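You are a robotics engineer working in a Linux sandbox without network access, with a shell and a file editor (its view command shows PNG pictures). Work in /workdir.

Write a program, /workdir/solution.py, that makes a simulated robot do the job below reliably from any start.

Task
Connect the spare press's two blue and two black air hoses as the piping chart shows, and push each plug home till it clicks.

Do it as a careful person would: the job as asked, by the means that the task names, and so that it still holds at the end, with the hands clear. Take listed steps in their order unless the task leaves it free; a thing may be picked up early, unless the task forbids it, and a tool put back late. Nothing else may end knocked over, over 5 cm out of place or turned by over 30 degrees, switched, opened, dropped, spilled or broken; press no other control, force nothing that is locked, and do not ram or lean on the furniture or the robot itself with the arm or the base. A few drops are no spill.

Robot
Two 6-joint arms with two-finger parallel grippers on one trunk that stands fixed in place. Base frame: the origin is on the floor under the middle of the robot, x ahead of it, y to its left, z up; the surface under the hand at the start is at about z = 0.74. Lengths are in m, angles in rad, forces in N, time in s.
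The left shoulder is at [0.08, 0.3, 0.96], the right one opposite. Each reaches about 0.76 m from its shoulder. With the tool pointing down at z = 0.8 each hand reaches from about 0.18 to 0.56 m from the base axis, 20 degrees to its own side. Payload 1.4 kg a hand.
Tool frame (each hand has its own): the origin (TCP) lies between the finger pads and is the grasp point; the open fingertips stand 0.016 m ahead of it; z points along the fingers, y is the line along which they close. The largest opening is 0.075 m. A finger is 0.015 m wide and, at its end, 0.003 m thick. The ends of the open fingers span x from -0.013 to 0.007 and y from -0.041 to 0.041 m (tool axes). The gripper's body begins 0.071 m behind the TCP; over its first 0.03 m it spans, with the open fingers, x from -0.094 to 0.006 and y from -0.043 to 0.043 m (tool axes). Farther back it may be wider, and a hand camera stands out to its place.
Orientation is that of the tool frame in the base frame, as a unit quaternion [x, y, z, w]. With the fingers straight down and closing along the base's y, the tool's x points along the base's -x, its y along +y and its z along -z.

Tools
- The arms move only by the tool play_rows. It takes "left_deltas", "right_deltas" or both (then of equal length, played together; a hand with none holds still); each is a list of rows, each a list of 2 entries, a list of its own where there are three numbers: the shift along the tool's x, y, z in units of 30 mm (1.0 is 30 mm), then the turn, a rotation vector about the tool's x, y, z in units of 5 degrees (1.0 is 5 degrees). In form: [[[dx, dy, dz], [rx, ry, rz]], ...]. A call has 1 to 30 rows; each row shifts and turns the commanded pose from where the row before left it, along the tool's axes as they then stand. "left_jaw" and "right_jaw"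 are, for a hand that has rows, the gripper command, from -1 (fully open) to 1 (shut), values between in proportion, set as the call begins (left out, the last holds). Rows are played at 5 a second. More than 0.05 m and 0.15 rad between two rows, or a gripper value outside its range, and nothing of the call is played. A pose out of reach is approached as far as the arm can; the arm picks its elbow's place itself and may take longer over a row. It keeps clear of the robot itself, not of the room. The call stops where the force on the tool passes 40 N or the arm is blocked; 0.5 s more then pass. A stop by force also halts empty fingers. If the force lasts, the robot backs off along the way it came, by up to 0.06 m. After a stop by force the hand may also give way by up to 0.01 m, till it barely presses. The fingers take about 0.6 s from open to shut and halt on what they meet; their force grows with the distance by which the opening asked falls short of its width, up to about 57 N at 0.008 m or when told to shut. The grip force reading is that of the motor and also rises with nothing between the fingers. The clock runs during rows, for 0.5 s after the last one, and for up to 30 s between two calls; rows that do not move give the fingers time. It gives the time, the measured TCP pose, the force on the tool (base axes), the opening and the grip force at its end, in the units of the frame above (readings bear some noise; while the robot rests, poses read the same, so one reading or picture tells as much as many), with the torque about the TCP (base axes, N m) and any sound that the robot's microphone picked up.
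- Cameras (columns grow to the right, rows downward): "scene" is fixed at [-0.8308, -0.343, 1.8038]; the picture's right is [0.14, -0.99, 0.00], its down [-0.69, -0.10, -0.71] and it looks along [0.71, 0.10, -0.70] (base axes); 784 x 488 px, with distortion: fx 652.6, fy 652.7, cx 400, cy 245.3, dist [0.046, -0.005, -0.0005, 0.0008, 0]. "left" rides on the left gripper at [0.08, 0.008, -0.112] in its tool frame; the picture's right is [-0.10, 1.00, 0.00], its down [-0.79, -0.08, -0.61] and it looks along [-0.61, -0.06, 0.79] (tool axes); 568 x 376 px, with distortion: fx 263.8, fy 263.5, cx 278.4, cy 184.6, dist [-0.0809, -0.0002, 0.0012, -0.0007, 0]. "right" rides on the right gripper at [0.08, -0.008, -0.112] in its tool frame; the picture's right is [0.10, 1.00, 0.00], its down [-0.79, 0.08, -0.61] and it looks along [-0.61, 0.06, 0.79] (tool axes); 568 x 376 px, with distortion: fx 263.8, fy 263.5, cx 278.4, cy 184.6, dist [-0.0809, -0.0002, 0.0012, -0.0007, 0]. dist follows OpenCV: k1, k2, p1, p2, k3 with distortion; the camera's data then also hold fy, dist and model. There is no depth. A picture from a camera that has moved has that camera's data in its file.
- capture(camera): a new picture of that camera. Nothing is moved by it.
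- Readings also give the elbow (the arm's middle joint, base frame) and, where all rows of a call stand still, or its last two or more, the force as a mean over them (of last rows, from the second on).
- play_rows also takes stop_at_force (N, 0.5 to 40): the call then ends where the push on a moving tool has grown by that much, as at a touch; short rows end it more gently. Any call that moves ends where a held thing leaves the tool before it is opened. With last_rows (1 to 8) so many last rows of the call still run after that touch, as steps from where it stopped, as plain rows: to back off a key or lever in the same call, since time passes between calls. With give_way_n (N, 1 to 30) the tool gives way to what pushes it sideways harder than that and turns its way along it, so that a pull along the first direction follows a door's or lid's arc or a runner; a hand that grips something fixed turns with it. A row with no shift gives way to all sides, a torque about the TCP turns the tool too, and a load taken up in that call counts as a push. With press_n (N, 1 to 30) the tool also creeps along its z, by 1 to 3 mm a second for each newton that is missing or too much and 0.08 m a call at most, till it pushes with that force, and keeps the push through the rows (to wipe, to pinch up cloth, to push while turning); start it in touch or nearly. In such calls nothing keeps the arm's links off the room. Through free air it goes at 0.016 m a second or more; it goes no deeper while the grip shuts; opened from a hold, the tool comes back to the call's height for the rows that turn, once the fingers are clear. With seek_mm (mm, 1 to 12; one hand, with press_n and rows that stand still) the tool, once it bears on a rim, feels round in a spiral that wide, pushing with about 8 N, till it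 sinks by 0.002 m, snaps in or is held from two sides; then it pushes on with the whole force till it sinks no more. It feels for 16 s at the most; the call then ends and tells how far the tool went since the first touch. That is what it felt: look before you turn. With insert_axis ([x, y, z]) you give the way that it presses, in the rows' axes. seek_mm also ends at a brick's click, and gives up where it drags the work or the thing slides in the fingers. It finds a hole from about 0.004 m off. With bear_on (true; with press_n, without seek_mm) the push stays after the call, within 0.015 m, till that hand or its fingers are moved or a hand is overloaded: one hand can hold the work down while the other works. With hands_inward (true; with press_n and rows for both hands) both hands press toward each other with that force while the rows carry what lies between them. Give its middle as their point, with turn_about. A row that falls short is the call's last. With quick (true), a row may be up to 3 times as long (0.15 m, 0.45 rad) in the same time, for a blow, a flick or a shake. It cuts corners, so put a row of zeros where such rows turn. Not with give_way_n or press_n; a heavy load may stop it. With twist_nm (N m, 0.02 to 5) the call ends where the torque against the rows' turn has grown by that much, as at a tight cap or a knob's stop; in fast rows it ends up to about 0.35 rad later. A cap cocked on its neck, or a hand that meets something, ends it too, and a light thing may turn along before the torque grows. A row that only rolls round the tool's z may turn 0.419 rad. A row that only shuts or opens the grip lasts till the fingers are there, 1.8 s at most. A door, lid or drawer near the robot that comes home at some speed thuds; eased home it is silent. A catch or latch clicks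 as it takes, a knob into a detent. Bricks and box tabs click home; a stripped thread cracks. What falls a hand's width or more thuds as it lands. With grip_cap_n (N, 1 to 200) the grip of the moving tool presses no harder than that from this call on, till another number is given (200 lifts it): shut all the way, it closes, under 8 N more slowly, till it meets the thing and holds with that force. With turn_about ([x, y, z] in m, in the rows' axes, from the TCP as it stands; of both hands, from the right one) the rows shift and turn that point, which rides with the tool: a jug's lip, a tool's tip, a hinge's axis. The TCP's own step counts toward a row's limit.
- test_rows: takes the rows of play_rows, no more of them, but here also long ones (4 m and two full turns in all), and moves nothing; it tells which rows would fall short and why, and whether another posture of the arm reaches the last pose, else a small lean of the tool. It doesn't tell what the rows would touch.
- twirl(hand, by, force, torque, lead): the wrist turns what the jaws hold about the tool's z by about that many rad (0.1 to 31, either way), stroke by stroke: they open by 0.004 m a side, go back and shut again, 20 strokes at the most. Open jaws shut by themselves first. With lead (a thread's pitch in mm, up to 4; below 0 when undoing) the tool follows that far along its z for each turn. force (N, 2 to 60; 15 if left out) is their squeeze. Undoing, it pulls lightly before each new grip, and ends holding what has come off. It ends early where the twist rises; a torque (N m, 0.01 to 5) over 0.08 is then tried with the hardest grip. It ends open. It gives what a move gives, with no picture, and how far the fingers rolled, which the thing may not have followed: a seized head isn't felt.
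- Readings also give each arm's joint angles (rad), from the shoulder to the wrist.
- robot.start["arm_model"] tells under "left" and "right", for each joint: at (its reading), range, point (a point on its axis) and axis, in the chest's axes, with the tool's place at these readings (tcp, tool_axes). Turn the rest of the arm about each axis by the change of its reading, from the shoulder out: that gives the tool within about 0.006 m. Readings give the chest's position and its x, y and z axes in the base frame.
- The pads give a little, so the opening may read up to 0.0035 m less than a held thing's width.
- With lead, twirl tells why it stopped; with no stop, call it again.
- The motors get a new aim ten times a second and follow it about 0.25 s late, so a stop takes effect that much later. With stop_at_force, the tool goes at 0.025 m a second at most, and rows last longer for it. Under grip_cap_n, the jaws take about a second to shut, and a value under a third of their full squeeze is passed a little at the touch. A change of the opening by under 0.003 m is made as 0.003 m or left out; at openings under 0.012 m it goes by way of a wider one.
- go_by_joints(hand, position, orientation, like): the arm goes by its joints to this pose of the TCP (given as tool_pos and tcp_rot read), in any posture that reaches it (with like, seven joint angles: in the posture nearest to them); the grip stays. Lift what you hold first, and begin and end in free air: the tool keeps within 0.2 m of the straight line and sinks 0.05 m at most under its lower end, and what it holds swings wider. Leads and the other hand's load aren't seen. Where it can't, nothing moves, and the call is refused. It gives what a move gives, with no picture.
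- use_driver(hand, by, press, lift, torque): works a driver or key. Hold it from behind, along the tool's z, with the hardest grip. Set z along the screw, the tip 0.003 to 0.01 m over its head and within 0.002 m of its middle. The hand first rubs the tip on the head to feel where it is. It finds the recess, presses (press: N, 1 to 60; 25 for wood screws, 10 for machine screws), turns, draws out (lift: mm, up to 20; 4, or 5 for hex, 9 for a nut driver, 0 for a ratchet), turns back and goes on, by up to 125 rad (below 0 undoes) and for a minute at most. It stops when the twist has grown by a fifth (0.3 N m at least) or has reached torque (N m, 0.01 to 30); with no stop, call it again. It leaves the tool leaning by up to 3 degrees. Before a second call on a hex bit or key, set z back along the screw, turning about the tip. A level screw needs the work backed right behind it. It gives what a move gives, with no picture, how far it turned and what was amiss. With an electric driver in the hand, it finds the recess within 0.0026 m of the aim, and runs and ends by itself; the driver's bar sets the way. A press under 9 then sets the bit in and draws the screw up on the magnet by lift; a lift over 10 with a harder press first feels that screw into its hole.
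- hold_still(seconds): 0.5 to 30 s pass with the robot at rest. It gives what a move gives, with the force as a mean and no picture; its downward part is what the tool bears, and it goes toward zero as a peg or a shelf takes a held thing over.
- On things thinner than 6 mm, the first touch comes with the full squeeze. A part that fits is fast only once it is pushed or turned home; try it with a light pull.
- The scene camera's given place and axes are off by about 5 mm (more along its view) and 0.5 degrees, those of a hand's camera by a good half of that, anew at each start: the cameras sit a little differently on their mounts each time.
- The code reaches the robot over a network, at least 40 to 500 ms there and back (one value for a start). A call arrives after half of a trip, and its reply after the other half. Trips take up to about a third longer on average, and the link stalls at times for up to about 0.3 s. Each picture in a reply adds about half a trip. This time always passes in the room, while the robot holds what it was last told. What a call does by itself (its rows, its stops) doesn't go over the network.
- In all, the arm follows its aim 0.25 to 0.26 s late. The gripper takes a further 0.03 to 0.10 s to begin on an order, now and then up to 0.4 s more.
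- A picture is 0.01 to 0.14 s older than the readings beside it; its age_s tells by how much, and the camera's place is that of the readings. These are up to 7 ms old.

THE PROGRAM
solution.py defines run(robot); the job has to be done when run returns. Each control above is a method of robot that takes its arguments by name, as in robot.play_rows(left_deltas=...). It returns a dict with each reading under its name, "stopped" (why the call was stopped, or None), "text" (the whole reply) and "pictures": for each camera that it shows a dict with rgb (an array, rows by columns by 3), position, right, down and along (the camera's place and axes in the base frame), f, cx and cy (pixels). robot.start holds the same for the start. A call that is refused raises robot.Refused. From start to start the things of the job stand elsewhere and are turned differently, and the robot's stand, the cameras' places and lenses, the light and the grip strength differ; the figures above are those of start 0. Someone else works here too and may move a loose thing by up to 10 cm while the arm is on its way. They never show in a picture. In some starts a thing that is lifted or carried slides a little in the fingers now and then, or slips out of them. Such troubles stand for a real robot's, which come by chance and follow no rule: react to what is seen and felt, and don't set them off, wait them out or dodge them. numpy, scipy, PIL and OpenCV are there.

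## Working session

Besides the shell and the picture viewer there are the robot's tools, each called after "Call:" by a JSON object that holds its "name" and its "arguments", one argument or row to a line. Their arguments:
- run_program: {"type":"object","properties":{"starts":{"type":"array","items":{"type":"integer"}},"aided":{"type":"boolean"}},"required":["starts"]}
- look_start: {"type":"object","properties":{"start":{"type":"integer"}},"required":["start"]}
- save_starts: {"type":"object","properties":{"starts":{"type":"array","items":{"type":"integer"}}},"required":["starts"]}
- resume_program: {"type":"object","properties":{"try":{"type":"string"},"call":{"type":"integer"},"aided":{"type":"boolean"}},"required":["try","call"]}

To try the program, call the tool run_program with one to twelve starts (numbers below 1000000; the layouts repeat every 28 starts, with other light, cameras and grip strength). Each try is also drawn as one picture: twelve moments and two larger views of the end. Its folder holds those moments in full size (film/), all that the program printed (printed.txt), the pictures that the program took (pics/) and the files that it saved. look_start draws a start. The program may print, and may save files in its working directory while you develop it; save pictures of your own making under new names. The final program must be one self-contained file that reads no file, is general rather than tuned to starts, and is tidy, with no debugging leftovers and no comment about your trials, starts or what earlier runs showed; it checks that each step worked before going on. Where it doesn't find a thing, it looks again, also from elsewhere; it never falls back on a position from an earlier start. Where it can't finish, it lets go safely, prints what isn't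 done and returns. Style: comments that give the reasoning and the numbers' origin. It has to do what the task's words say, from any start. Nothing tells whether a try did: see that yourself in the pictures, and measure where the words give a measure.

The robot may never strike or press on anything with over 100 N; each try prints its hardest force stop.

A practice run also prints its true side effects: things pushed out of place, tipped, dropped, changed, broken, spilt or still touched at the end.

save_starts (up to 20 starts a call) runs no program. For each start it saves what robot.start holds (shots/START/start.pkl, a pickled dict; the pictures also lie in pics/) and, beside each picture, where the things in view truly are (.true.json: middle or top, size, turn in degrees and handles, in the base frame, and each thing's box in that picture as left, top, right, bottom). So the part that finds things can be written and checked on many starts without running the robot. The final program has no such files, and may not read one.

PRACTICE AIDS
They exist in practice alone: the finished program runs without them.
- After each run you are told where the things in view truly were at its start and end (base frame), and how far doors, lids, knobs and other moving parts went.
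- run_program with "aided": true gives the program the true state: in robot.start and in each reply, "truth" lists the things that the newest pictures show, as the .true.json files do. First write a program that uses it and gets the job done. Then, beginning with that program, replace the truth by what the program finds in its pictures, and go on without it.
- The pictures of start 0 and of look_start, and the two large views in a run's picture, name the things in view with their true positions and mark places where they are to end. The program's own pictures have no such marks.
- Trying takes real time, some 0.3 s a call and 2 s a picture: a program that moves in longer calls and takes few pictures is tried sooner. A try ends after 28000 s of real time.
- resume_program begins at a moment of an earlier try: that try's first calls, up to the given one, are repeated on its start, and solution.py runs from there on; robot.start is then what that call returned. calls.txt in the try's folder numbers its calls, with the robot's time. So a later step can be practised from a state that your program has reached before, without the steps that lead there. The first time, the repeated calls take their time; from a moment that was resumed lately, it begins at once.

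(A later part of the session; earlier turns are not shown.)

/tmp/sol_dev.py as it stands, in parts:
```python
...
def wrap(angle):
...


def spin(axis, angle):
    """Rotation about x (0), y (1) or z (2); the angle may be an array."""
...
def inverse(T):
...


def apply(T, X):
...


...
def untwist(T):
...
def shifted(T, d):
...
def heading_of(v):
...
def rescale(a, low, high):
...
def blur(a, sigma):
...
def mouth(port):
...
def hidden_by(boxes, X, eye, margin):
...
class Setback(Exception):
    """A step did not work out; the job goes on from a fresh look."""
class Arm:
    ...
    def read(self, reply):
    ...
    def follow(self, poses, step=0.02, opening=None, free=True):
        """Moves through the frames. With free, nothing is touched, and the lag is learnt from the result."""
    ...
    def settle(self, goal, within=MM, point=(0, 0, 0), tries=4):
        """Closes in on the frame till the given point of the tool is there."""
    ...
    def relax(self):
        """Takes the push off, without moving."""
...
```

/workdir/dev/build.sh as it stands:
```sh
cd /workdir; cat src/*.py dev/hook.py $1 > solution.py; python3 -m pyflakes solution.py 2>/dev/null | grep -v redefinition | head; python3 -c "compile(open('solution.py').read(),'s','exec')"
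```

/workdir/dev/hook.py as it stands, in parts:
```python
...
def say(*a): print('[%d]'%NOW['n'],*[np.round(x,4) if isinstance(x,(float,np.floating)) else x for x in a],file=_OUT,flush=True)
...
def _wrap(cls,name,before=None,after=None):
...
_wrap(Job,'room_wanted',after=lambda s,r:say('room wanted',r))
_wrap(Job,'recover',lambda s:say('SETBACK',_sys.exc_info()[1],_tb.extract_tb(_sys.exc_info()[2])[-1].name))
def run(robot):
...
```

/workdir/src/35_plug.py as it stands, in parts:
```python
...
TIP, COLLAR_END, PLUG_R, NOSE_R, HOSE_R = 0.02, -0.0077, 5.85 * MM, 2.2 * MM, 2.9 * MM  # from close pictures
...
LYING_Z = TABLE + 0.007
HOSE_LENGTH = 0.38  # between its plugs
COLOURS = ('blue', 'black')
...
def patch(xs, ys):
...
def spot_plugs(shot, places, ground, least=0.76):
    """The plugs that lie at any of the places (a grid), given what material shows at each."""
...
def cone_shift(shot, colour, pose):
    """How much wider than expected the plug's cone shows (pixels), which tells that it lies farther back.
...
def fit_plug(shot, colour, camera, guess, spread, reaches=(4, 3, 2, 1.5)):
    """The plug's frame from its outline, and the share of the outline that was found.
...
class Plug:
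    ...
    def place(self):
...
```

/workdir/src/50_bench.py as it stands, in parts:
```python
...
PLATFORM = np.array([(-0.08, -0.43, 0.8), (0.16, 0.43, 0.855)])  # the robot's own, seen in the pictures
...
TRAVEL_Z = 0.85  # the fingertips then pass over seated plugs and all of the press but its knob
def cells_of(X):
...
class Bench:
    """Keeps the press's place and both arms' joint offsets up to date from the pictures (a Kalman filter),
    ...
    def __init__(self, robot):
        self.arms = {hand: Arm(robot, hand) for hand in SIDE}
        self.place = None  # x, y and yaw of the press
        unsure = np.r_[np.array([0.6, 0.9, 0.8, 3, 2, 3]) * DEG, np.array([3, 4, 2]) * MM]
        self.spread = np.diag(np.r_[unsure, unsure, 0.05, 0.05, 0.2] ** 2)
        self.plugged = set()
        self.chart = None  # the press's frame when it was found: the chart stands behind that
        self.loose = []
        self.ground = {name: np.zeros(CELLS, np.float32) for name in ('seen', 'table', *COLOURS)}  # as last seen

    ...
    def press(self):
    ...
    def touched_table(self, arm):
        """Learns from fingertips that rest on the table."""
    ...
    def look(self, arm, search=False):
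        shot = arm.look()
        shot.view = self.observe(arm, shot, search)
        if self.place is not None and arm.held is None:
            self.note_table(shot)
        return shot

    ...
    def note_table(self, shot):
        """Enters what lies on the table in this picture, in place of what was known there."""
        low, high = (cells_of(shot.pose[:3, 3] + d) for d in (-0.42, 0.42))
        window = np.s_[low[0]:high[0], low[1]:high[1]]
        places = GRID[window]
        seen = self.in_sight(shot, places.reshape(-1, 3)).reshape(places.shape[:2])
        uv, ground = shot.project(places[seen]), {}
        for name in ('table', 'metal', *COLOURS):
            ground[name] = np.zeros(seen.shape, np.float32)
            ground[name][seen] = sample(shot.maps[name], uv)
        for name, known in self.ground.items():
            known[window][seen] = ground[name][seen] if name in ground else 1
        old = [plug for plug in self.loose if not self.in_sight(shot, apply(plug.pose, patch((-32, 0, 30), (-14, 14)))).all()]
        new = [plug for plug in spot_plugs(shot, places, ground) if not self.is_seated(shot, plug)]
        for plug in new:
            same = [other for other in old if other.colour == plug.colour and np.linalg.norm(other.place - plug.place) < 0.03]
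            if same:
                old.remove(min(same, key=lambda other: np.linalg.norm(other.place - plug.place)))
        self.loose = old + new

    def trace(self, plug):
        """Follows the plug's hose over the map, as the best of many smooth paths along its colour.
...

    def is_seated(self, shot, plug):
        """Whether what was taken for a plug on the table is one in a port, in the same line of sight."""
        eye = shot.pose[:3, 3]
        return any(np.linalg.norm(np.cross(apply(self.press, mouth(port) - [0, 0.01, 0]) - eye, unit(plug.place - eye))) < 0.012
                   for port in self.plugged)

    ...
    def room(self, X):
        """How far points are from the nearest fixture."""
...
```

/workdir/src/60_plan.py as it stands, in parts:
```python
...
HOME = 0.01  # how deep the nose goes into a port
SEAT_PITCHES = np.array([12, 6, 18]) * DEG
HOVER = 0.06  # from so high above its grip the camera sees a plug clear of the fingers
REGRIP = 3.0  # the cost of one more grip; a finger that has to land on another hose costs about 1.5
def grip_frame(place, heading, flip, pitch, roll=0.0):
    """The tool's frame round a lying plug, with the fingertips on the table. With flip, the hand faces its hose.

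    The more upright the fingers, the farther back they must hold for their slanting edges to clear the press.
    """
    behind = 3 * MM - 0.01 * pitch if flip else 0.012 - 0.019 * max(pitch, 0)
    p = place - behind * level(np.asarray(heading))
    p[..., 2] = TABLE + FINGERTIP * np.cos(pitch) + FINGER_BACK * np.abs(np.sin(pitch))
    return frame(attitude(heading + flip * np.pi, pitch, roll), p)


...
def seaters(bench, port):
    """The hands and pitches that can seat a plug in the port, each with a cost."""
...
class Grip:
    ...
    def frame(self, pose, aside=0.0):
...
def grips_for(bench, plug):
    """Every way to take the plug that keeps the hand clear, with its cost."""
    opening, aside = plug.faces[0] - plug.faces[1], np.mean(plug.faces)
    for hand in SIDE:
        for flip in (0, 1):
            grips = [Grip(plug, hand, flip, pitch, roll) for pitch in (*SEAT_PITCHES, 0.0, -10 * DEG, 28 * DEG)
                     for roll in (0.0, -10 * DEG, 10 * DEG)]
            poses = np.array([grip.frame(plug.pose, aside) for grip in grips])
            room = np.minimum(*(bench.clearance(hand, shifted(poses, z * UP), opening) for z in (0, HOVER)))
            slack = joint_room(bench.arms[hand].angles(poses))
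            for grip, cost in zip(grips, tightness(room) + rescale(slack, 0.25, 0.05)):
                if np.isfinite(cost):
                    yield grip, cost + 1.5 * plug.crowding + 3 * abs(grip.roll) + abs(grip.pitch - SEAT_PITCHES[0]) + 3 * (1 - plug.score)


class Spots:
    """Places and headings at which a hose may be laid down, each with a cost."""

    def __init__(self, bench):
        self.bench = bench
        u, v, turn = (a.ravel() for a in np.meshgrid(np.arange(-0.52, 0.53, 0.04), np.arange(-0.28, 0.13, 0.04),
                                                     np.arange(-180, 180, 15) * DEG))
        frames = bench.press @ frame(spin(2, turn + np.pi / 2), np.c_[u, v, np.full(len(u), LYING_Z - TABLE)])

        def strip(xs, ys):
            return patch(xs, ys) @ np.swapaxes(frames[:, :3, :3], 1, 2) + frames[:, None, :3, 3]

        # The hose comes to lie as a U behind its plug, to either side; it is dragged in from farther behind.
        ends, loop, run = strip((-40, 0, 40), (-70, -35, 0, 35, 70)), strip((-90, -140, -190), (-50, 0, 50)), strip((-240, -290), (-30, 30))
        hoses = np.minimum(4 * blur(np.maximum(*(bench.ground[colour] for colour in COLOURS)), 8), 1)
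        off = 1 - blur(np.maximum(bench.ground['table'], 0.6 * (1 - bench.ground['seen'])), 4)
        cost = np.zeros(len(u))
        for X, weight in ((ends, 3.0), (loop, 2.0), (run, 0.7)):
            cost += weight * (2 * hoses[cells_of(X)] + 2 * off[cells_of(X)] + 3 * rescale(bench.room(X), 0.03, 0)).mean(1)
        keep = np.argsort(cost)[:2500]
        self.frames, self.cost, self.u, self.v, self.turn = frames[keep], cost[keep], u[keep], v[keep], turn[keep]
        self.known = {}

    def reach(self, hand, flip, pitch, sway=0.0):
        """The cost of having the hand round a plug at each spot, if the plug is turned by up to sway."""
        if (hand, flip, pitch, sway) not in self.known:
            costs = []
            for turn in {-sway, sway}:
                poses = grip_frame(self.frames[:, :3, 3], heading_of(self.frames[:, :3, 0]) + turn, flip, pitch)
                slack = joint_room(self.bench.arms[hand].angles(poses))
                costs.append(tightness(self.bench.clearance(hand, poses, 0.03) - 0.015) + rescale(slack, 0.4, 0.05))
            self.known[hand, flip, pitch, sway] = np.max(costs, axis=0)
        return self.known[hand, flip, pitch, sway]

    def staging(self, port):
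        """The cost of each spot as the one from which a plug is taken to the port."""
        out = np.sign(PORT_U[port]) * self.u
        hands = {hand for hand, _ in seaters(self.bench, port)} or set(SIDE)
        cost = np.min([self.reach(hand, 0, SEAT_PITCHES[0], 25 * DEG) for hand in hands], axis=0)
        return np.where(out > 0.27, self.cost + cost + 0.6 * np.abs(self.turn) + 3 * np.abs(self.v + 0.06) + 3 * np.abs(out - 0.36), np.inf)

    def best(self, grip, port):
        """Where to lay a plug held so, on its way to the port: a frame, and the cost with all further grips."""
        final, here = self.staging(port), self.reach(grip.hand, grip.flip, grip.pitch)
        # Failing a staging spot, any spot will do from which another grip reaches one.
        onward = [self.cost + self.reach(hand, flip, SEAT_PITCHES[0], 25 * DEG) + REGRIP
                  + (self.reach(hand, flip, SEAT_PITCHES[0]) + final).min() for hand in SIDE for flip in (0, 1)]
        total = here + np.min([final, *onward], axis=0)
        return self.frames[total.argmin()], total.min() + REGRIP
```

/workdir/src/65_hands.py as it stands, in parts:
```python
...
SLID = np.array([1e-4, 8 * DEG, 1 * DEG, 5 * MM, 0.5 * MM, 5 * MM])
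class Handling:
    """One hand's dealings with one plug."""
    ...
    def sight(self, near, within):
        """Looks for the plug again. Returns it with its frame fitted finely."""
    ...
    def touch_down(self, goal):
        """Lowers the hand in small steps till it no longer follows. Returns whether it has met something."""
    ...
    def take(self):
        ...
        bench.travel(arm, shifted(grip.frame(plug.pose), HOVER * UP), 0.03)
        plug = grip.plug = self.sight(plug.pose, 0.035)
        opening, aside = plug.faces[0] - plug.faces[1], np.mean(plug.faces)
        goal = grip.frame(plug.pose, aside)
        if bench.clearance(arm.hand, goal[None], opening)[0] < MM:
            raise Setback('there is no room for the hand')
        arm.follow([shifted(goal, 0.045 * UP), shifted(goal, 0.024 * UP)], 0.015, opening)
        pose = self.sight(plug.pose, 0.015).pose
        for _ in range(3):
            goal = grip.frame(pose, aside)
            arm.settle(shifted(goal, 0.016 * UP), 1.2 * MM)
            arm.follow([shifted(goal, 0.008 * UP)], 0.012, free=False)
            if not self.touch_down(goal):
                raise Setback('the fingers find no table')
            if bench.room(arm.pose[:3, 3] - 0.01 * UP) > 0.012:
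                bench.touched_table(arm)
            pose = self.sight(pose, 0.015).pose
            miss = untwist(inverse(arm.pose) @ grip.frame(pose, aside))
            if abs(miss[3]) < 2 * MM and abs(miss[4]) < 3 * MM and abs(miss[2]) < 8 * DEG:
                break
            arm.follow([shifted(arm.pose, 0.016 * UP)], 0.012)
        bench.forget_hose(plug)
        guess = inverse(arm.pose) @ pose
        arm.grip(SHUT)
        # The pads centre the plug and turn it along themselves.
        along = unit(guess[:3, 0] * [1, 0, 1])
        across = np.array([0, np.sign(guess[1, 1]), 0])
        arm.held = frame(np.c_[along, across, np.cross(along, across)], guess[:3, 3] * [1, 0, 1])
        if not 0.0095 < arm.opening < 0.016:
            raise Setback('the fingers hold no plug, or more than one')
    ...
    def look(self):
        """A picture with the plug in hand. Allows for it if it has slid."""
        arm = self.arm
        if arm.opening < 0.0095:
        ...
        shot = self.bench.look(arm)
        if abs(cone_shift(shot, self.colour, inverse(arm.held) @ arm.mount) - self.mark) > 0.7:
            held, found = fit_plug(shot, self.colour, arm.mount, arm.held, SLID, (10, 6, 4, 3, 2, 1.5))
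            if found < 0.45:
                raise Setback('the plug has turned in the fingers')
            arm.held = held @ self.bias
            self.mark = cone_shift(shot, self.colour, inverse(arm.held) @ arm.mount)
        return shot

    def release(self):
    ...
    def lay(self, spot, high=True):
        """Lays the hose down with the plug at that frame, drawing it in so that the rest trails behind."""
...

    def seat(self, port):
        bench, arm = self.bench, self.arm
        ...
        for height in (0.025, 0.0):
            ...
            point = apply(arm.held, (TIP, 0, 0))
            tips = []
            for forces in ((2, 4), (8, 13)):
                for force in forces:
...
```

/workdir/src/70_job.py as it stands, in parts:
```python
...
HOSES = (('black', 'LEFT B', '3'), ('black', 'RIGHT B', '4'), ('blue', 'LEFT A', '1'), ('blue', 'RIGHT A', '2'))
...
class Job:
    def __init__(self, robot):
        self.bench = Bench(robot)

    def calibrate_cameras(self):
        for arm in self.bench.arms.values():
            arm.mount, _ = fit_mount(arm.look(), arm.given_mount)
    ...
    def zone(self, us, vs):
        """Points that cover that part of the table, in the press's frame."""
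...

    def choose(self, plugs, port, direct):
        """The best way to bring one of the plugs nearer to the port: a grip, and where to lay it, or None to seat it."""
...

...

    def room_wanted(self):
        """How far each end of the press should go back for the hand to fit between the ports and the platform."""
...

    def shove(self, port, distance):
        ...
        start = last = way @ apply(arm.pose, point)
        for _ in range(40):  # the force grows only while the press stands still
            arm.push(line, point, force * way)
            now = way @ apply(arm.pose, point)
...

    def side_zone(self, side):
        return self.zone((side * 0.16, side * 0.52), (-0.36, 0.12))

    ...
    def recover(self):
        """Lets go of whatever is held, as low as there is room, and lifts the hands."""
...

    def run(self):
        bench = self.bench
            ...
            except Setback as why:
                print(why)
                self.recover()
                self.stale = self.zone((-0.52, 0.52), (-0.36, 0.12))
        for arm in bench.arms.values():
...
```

View /tmp/a.png

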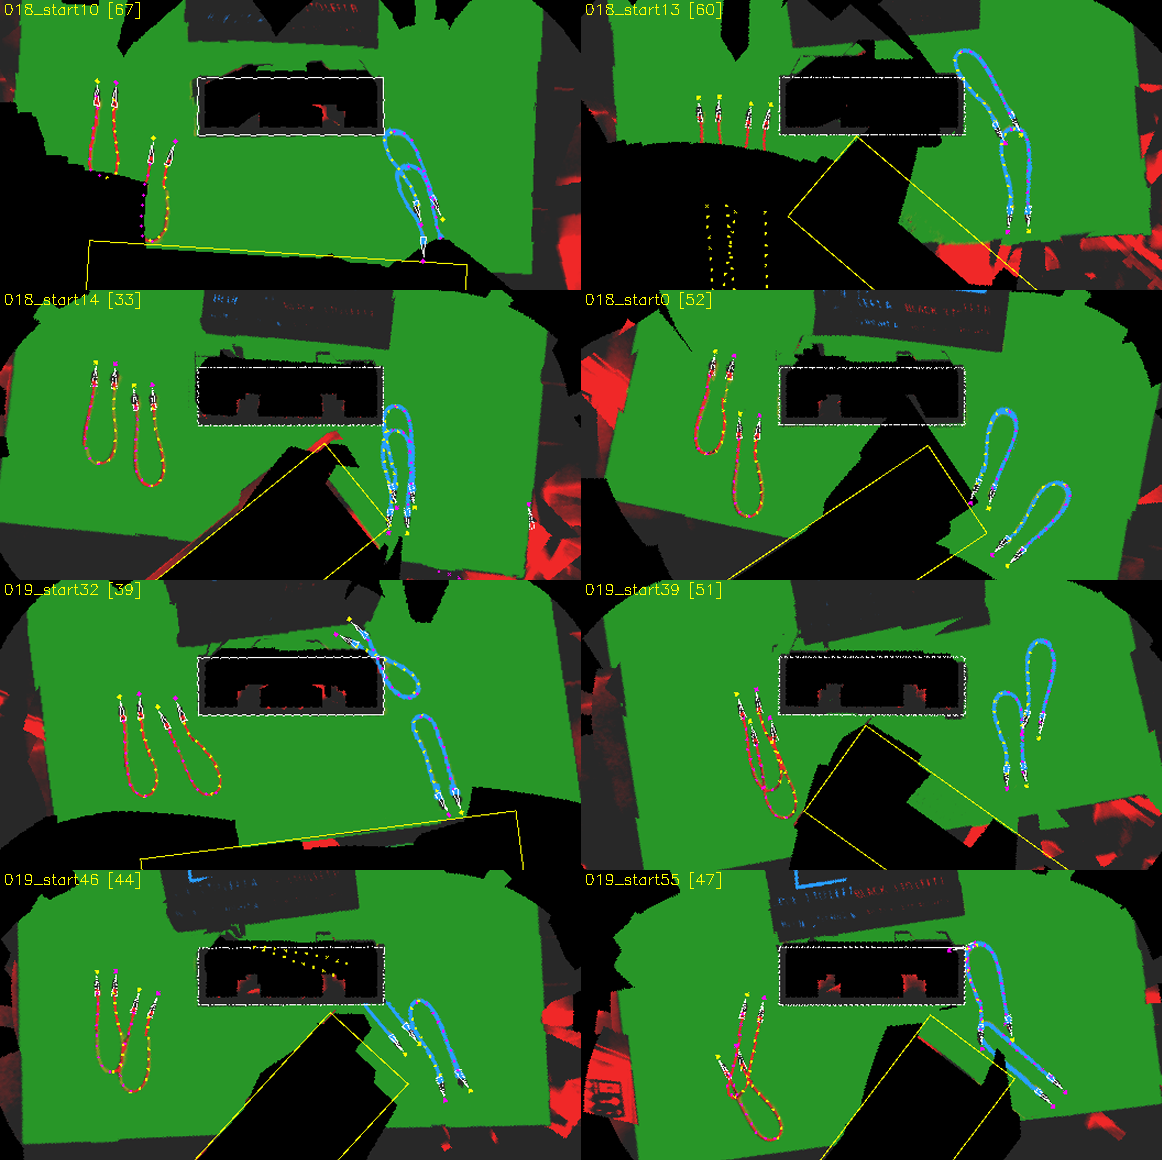

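```bash
cd /workdir; cat > dev/ed.py <<'E'
def sub(f,a,b):
    f='/workdir/src/'+f if '/' not in f else f
    s=open(f).read();assert s.count(a)==1,(f,a,s.count(a));open(f,'w').write(s.replace(a,b))
def cut(f,a,b,new):
    f='/workdir/src/'+f if '/' not in f else f
    s=open(f).read();i=s.index(a);j=s.index(b,i) if b else len(s);open(f,'w').write(s[:i]+new+s[j:])
E
python3 - <<'E'
exec(open('dev/ed.py').read())
f='60_plan.py'
sub(f,"SEAT_PITCHES = np.array([12, 6, 18]) * DEG","SEAT_PITCHES = np.array([12, 6, 18, 24, 0]) * DEG  # the best first")
sub(f,"0.012 - 0.019 * max(pitch, 0)","0.013 - 0.022 * max(pitch, 0)")
sub(f,"(*SEAT_PITCHES, 0.0, -10 * DEG, 28 * DEG)","(*SEAT_PITCHES, -10 * DEG)")
sub(f,"                    yield grip, cost + 1.5 * plug.crowding + 3 * abs(grip.roll) + abs(grip.pitch - SEAT_PITCHES[0]) + 3 * (1 - plug.score)",
"""                    yield grip, (cost + 1.5 * plug.crowding + 3 * abs(grip.roll) + abs(grip.pitch - SEAT_PITCHES[0])
                                 + 3 * (1 - plug.score) + bench.failures(grip))""")
cut(f,'class Spots:','    def reach','''class Spots:
    """Places and headings at which a plug may be laid down, each with a cost.

    A hose is like two stiff legs, 0.2 m long, with a weak spring between them. Let down from above, it comes
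    to lie as a V of about 70 degrees, with its other leg on the side to which it bends.
    """

    def __init__(self, bench, bend, anchor=None):
        self.bench, self.bend, self.anchor = bench, bend, anchor
        u, v, turn = (a.ravel() for a in np.meshgrid(np.arange(-0.52, 0.53, 0.04), np.arange(-0.28, 0.17, 0.04),
                                                     np.arange(-180, 180, 15) * DEG))
        frames = bench.press @ frame(spin(2, turn + np.pi / 2), np.c_[u, v, np.full(len(u), LYING_Z - TABLE)])
        mate = frame(spin(2, bend * 70 * DEG), (-0.13, bend * 0.19, 0))
        around, leg = patch((-35, 0, 35), (-30, 0, 30)), patch((-70, -115, -160, -205), (-15, 15))
        parts = [(around, 8, 8), (leg, 2, 5)]  # points, and the costs of finding a hose and of finding no room there
        if anchor is None:
            parts += [(apply(mate, 1.5 * around), 2, 10), (apply(mate, leg), 1.5, 5)]
        hoses = np.minimum(4 * blur(np.maximum(*(bench.ground[colour] for colour in COLOURS)), 8), 1)
        off = 1 - blur(cv2.morphologyEx(np.maximum(bench.ground['table'], 0.6 * (1 - bench.ground['seen'])), cv2.MORPH_CLOSE, np.ones((9, 9))), 4)
        cost = np.zeros(len(u))
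        for points, crossing, lost in parts:
            X = points @ np.swapaxes(frames[:, :3, :3], 1, 2) + frames[:, None, :3, 3]
            cost += (crossing * hoses[cells_of(X)] + lost * np.maximum(off[cells_of(X)], rescale(bench.room(X), 0.03, 0))).mean(1)
        if anchor is not None:  # its bend has to stay about in front of that port
            bend_at = apply(bench.press, mouth(anchor) - [0, LEG, 0])
            cost += 40 * (np.linalg.norm(frames[:, :3, 3] - LEG * frames[:, :3, 0] - bend_at, axis=1) - 0.06).clip(0)
        keep = np.argsort(cost)[:2500]
        self.frames, self.cost, self.u, self.v, self.turn = frames[keep], cost[keep], u[keep], v[keep], turn[keep]
        self.known = {}

''')
cut(f,'    def staging',None,'''    def staging(self, port):
        """The cost of each spot as the one from which a plug is taken to the port."""
        side = np.sign(PORT_U[port])
        hands = {hand for hand, _ in seaters(self.bench, port)} or set(SIDE)
        cost = self.cost + np.min([self.reach(hand, 0, SEAT_PITCHES[0], 25 * DEG) for hand in hands], axis=0)
        if self.anchor is not None:
            return cost
        cost = cost + 0.4 * np.abs(self.turn) + 3 * np.abs(self.v + 0.06) + 3 * np.abs(side * self.u - 0.34)
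        return np.where(side * self.u > 0.23, cost, np.inf)

    def best(self, grip, port):
        """Where to lay a plug held so, on its way to the port: a frame, and the cost with all further grips."""
        final, here = self.staging(port), self.reach(grip.hand, grip.flip, grip.pitch)
        # Failing a staging spot, any spot will do from which another grip reaches one.
        onward = [self.cost + self.reach(hand, flip, SEAT_PITCHES[0], 25 * DEG) + REGRIP
                  + (self.reach(hand, flip, SEAT_PITCHES[0]) + final).min() for hand in SIDE for flip in (0, 1)]
        total = here + np.min([final, *onward], axis=0)
        return self.frames[total.argmin()], total.min() + REGRIP
''')
sub('35_plug.py',"HOSE_LENGTH = 0.38  # between its plugs","HOSE_LENGTH, LEG = 0.38, 0.2  # between its plugs, and from a plug's middle to its bend")

f='50_bench.py'
sub(f,"        self.loose = []\n","        self.loose, self.failed = [], []  # the plugs on the table, and the grips that have failed\n")
sub(f,"        new = [plug for plug in spot_plugs(shot, places, ground) if not self.is_seated(shot, plug)]\n",
"""        # The platform's dark edge may look like a plug's collar.
        new = [plug for plug in spot_plugs(shot, places, ground) if not self.is_seated(shot, plug)
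               and not hidden_by(PLATFORM[None], apply(plug.pose, patch((-16, 8), (-8, 8))), shot.pose[:3, 3], 8 * MM).any()]
""")
sub(f,"    def is_seated","""    def failures(self, grip):
        \"\"\"A cost for trying again where a grip has failed, most of all in the same way.\"\"\"
        return sum(1.5 + ((old.hand, old.flip) == (grip.hand, grip.flip)) + (old.pitch == grip.pitch) for old in self.failed
                   if np.linalg.norm(old.plug.place - grip.plug.place) < 0.015)

    def is_seated""")

f='65_hands.py'
cut(f,"        for _ in range(3):\n            goal = grip.frame(pose, aside)","        bench.forget_hose","""        for attempt in range(4):
            if attempt:
                arm.follow([shifted(arm.pose, 0.016 * UP)], 0.012)
            goal = grip.frame(pose, aside)
            arm.settle(shifted(goal, 0.016 * UP), 1.2 * MM)
            arm.follow([shifted(goal, 0.008 * UP)], 0.012, free=False)
            if not self.touch_down(goal):
                raise Setback('the fingers find no table')
            if bench.room(arm.pose[:3, 3] - 0.01 * UP) > 0.012:
                bench.touched_table(arm)
            pose = self.sight(pose, 0.015).pose
            miss = untwist(inverse(arm.pose) @ grip.frame(pose, aside))
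            if abs(miss[3]) < 3 * MM and abs(miss[4]) < 4 * MM and abs(miss[2]) < 10 * DEG:
                break
""")
cut(f,"        if abs(cone_shift(shot","        return shot","""        if abs(cone_shift(shot, self.colour, inverse(arm.held) @ arm.mount) - self.mark) > 0.7:
            held, found = fit_plug(shot, self.colour, arm.mount, arm.held, SLID, (10, 6, 4, 3, 2, 1.5))
            if found > 0.5:
                arm.held = held @ self.bias
                self.mark = cone_shift(shot, self.colour, inverse(arm.held) @ arm.mount)
""")
sub(f,"    def seat(self, port):","""    def feed(self, line, way):
        \"\"\"Moves along the line till the plug meets something. A push through free air would swing the tip upward.\"\"\"
        arm, tip = self.arm, apply(self.arm.held, (TIP, 0, 0))
        for depth in np.arange(-1, 10, 2) * MM:
            goal = shifted(line, depth * way)
            arm.follow([goal], 0.012, free=False)
            if way @ (apply(goal, tip) - apply(arm.pose, tip)) > 2.8 * MM:
                return

    def seat(self, port):""")
sub(f,"            tips = []\n            for forces in ((2, 4), (8, 13)):","            self.feed(line, way)\n            tips = []\n            for forces in ((4,), (8, 13)):")

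f='70_job.py'
cut(f,"    def choose(","    def room_wanted","""    def choose(self, plugs, port, direct, anchor):
        \"\"\"The best way to bring one of the plugs nearer to the port: a grip, and where to lay it, or None to seat it.\"\"\"
        bench, options, grips = self.bench, [], []
        ways, side = seaters(bench, port) if direct else {}, np.sign(PORT_U[port])
        for plug in plugs:
            path, bend = bench.trace(plug)
            # Once this plug is seated, the other has to lie beyond the press's end, where the hand has room.
            # It does if the hose bends that way and is drawn in from there. Each move in vain makes that count less.
            u, v, _ = apply(inverse(bench.press), path[-1]) - mouth(port) + [0, LEG, 0]
            fuss = 0 if anchor else max(6 - 1.5 * self.moves[port], 0)
            inward, inside = fuss * (bend == side), fuss * rescale(np.arctan2(side * u, v), 35 * DEG, 10 * DEG)
            for grip, cost in grips_for(bench, plug):
                grips.append((cost + 0.5 * inward, grip, bend))
                if (grip.hand, grip.pitch) in ways and not grip.flip and not grip.roll:
                    options.append((cost + ways[grip.hand, grip.pitch] + max(inward, inside), grip, None))
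        if not options or min(option[0] for option in options) > REGRIP:
            best = {(grip.hand, grip.flip, bend): (cost, grip) for cost, grip, bend in sorted(grips, key=lambda item: -item[0])}
            spots = {bend: Spots(bench, bend, anchor) for _, _, bend in best}
            for (_, _, bend), (cost, grip) in best.items():
                spot, more = spots[bend].best(grip, port)
                options.append((cost + more, grip, spot))
        if not options or not np.isfinite(min(option[0] for option in options)):
            raise Setback('no plug can be taken')
        return min(options, key=lambda option: option[0])[1:]

    def bring(self, plugs, port, direct=False, anchor=None):
        \"\"\"Moves one of the plugs toward the port, and with direct into it, if that suits. anchor holds its other end.\"\"\"
        bench = self.bench
        grip, spot = self.choose(plugs, port, direct, anchor)
        handling, before = Handling(bench, grip), grip.plug.place
        try:
            handling.take()
            if spot is None:
                handling.seat(port)
            else:
                self.moves[port] += direct
                handling.lay(spot, anchor is None)
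        except Setback:
            bench.failed.append(grip)
            handling.give_up(anchor)
            raise
        X = self.zone((-0.56, 0.56), (-0.4, 0.16))
        after = apply(bench.press, mouth(port)) if spot is None else spot[:3, 3]
        self.stale = X[(np.linalg.norm(X - before, axis=1) < 0.17) | (np.linalg.norm(X - after, axis=1) < 0.3)]

""")
cut(f,"    def side_zone","    def run(","""    def across(self, plug):
        return apply(inverse(self.bench.press), plug.place)[0]

    def plugs_at(self, colour, side):
        \"\"\"The loose plugs of that colour on that side of the press's middle.\"\"\"
        return [plug for plug in self.bench.loose if plug.colour == colour and side * self.across(plug) > 0]

    def separate(self, colour):
        \"\"\"Works toward having one hose of the colour at each end of the press. Returns False if that is so.

        There is then no doubt which plugs belong together, and no hose has to be dragged past the ports.
        \"\"\"
        ports = {np.sign(PORT_U[outer]): outer for kind, outer, _ in HOSES if kind == colour}
        if self.bench.plugged & set(ports.values()):
            return False
        home = self.homes.setdefault(colour, max(ports, key=lambda side: len(self.plugs_at(colour, side))))
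        near, far = self.plugs_at(colour, home), self.plugs_at(colour, -home)
        gap, a, b = min(((np.linalg.norm(a.place - b.place), a, b) for a in near for b in far),
                        key=lambda pair: pair[0], default=(np.inf, None, None))
        if not far:
            self.bring(near, ports[-home])
        elif len(far) > 2:
            self.bring([b] if b else far, ports[home])
        elif len(near) > 2:
            self.bring(far + [a], ports[-home])
        elif gap < (0.2 if len(near + far) == 4 else 0.3) or min(abs(self.across(plug)) for plug in far) < 0.1:
            if a and abs(self.across(a)) < abs(self.across(b)):
                self.bring([a], ports[home])
            else:
                self.bring(far, ports[-home])
        else:
            return False
        return True

    def step(self):
        \"\"\"Does the next thing that is wanted. Returns False when nothing is.\"\"\"
        bench = self.bench
        if any(self.separate(colour) for colour in COLOURS[::1 if bench.place[1] < 0 else -1]):
            return True
        # Black first, as its ports lie between the blue ones; the outer port first, so that the
        # other plug trails on the open table beyond the press's end.
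        for colour, outer, inner in HOSES:
            if inner not in bench.plugged:
                anchor = outer if outer in bench.plugged else None
                self.bring(self.plugs_at(colour, np.sign(PORT_U[outer])), inner if anchor else outer, True, anchor)
                return True
        return False

""")
sub(f,"        self.bench = Bench(robot)\n","        self.bench = Bench(robot)\n        self.homes = {}  # for each colour, the end of the press at which its hoses lay at first\n        self.moves = dict.fromkeys(PORT_U, 0)  # how often a plug has been laid ready for each port\n")
sub(f,"                self.recover()\n","")
sub(f,"        for _ in range(40):\n            try:","        setbacks = 0\n        while setbacks < 6 and sum(self.moves.values()) < 12:\n            try:")
sub(f,"                print(why)\n","                print(why)\n                setbacks += 1\n")
f='65_hands.py'
s=open('src/'+f).read()
s+='''
    def give_up(self, anchor):
        """After a setback: lays down a plug that is still held, where it can be taken again, and lifts the hand."""
        bench, arm, grip = self.bench, self.arm, self.grip
        arm.relax()
        if arm.held is not None and 0.0095 < arm.opening < 0.016 and arm.pose[2, 3] > TABLE + 0.03:
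            spots = Spots(bench, 1, anchor or 'nothing')
            cost = spots.cost + spots.reach(grip.hand, grip.flip, grip.pitch, 15 * DEG)
            cost = cost + 6 * np.linalg.norm(spots.frames[:, :3, 3] - grip.plug.place, axis=1)
            cost = cost + np.abs(wrap(heading_of(spots.frames[:, :3, 0]) - heading_of(grip.plug.pose[:3, 0])))
            self.lay(spots.frames[cost.argmin()], False)
        elif arm.held is not None or arm.pose[2, 3] < TRAVEL_Z:
            self.release()
'''
s=s.replace("Spots(bench, 1, anchor or 'nothing')","Spots(bench, 0, anchor)")
open('src/'+f,'w').write(s)
sub('60_plan.py',"        if anchor is None:\n            parts","        if bend and anchor is None:\n            parts")
sub('dev/hook.py',"_wrap(Job,'recover',lambda s:say('SETBACK',_sys.exc_info()[1],_tb.extract_tb(_sys.exc_info()[2])[-1].name))",
"""_si=Setback.__init__
def _b(s,why): _si(s,why);say('SETBACK',why,[f.name for f in _tb.extract_stack()[-7:-1] if f.name!='g'],'openings',[a.opening for a in NOW['bench'].arms.values()])
Setback.__init__=_b
def _b(s,r,plugs,port,*a): say('choose',port,a,'of',len(plugs),'bend',s.bench.trace(r[0].plug)[1])
_wrap(Job,'choose',after=_b)
def _b(s,r,line,way): a=s.arm;t=apply(a.held,(TIP,0,0));say('  fed',((apply(a.pose,t)-apply(line,t))@s.bench.press[:3,:3]*1e3).round(1))
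_wrap(Handling,'feed',after=_b)""")
E
sh dev/build.sh
```

```text
(no output)
```

Call:
{"name": "run_program", "arguments": {
  "starts": [2,0,13],
  "aided": true
}}

```text
start 2: the program ran to its end; ended at 568 s after 291 calls; force stops 0; side effects: none; picture: runs/024_start2/film.png
truly, at the start (base frame, m): blue air hose middle [0.35, -0.299, 0.748]; blue hose plug middle [0.239, -0.319, 0.747], turned -90.0 degrees; blue hose plug middle [0.24, -0.276, 0.747], turned -92.0 degrees; blue air hose middle [0.419, -0.265, 0.746]; blue hose plug middle [0.34, -0.195, 0.747], turned -136.0 degrees; blue hose plug middle [0.314, -0.23, 0.747], turned -114.0 degrees; black air hose middle [0.276, 0.312, 0.744]; black hose plug middle [0.388, 0.296, 0.747], turned 69.0 degrees; black hose plug middle [0.375, 0.258, 0.747], turned 61.0 degrees; black air hose middle [0.393, 0.362, 0.744]; black hose plug middle [0.506, 0.377, 0.747], turned 85.0 degrees; black hose plug middle [0.503, 0.337, 0.747], turned 77.0 degrees; spare press middle [0.517, -0.001, 0.787], turned -87.0 degrees; piping chart middle [0.72, -0.017, 0.873], turned -91.0 degrees
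truly, at the end (base frame, m): blue air hose middle [0.257, 0.135, 0.745]; blue hose plug middle [0.361, 0.22, 0.747], turned 111.0 degrees; blue hose plug middle [0.353, 0.037, 0.748], turned 68.0 degrees; blue air hose middle [0.324, 0.033, 0.745]; blue hose plug middle [0.198, 0.043, 0.747], turned 99.0 degrees; blue hose plug middle [0.261, -0.082, 0.747], turned 147.0 degrees; black air hose middle [0.276, 0.312, 0.744]; black hose plug middle [0.388, 0.296, 0.747], turned 69.0 degrees; black hose plug middle [0.375, 0.258, 0.747], turned 61.0 degrees; black air hose middle [0.393, 0.362, 0.744]; black hose plug middle [0.506, 0.377, 0.747], turned 85.0 degrees; black hose plug middle [0.503, 0.337, 0.747], turned 77.0 degrees
the fingers hold no plug, or more than one
the plug is not where it was
the plug is not where it was
the plug is not where it was
the plug is not where it was
the plug is not where it was
plugged [] cpu 29

start 0: the program ran to its end; ended at 1019 s after 494 calls; force stops 0; side effects: none; picture: runs/024_start0/film.png
truly, at the start (base frame, m): blue air hose middle [-0.107, -0.56, 0.744]; blue hose plug middle [-0.158, -0.459, 0.747], turned -166.0 degrees; blue hose plug middle [-0.117, -0.447, 0.747], turned -175.0 degrees; blue air hose middle [0.079, -0.566, 0.744]; blue hose plug middle [-0.007, -0.492, 0.747], turned -144.0 degrees; blue hose plug middle [0.026, -0.466, 0.747], turned -152.0 degrees; black air hose middle [0.493, -0.056, 0.744]; black hose plug middle [0.587, -0.12, 0.747], turned 42.0 degrees; black hose plug middle [0.557, -0.15, 0.747], turned 34.0 degrees; black air hose middle [0.328, -0.044, 0.744]; black hose plug middle [0.431, -0.091, 0.747], turned 52.0 degrees; black hose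 plug middle [0.407, -0.125, 0.747], turned 44.0 degrees; spare press middle [0.329, -0.386, 0.787], turned -123.0 degrees; piping chart middle [0.461, -0.59, 0.873], turned -131.0 degrees
truly, at the end (base frame, m): blue air hose middle [0.285, -0.239, 0.77]; blue hose plug middle [0.326, -0.138, 0.75], turned 131.0 degrees; blue hose plug middle [0.337, -0.147, 0.748], turned 151.0 degrees; blue air hose middle [0.068, -0.574, 0.743]; blue hose plug middle [-0.007, -0.491, 0.747], turned -154.0 degrees; blue hose plug middle [0.034, -0.463, 0.747], turned -163.0 degrees; black air hose middle [0.081, -0.663, 0.748]; black hose plug middle [0.2, -0.72, 0.747], turned 53.0 degrees; black hose plug middle [0.083, -0.788, 0.747], turned 9.0 degrees; black air hose middle [0.25, -0.143, 0.759]; black hose plug middle [0.358, -0.05, 0.748], turned 129.0 degrees; black hose plug middle [0.349, -0.239, 0.785], turned 59.0 degrees; spare press middle [0.341, -0.396, 0.787], turned -119.0 degrees; piping chart middle [0.461, -0.59, 0.873], turned -131.0 degrees
the plug is not where it was
the arm fell short
the arm fell short
the arm fell short
the arm fell short
the arm fell short
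plugged ['LEFT B'] cpu 35

start 13: the program ran to its end; ended at 1309 s after 800 calls; force stops 0; side effects: none; picture: runs/024_start13/film.png
truly, at the start (base frame, m): blue air hose middle [0.359, 0.106, 0.744]; blue hose plug middle [0.292, 0.014, 0.747], turned -49.0 degrees; blue hose plug middle [0.263, 0.046, 0.747], turned -57.0 degrees; blue air hose middle [0.449, 0.292, 0.748]; blue hose plug middle [0.435, 0.18, 0.747], turned -20.0 degrees; blue hose plug middle [0.394, 0.194, 0.748], turned -31.0 degrees; black air hose middle [-0.085, 0.635, 0.744]; black hose plug middle [-0.021, 0.729, 0.747], turned 133.0 degrees; black hose plug middle [0.008, 0.699, 0.747], turned 125.0 degrees; black air hose middle [-0.031, 0.554, 0.744]; black hose plug middle [0.042, 0.641, 0.747], turned 126.0 degrees; black hose plug middle [0.068, 0.608, 0.747], turned 118.0 degrees; spare press middle [0.247, 0.447, 0.787], turned -49.0 degrees; piping chart middle [0.459, 0.595, 0.873], turned -44.0 degrees
truly, at the end (base frame, m): blue air hose middle [-0.019, 0.621, 0.749]; blue hose plug middle [-0.116, 0.664, 0.748], turned -134.0 degrees; blue hose plug middle [-0.061, 0.745, 0.747], turned -164.0 degrees; blue air hose middle [0.455, 0.29, 0.747]; blue hose plug middle [0.436, 0.179, 0.747], turned -23.0 degrees; blue hose plug middle [0.39, 0.195, 0.747], turned -35.0 degrees; black air hose middle [0.014, 0.47, 0.759]; black hose plug middle [-0.056, 0.596, 0.747], turned -168.0 degrees; black hose plug middle [0.138, 0.539, 0.786], turned 130.0 degrees; black air hose middle [0.451, 0.09, 0.745]; black hose plug middle [0.528, 0.169, 0.747], turned 133.0 degrees; black hose plug middle [0.418, 0.197, 0.747], turned -173.0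 degrees; spare press middle [0.282, 0.477, 0.787], turned -50.0 degrees; piping chart middle [0.459, 0.595, 0.873], turned -44.0 degrees
the plug is not where it was
the plug is not where it was
the plug is not where it was
the fingers hold no plug, or more than one
the plug is not where it was
the plug is not where it was
plugged ['LEFT B'] cpu 61
```

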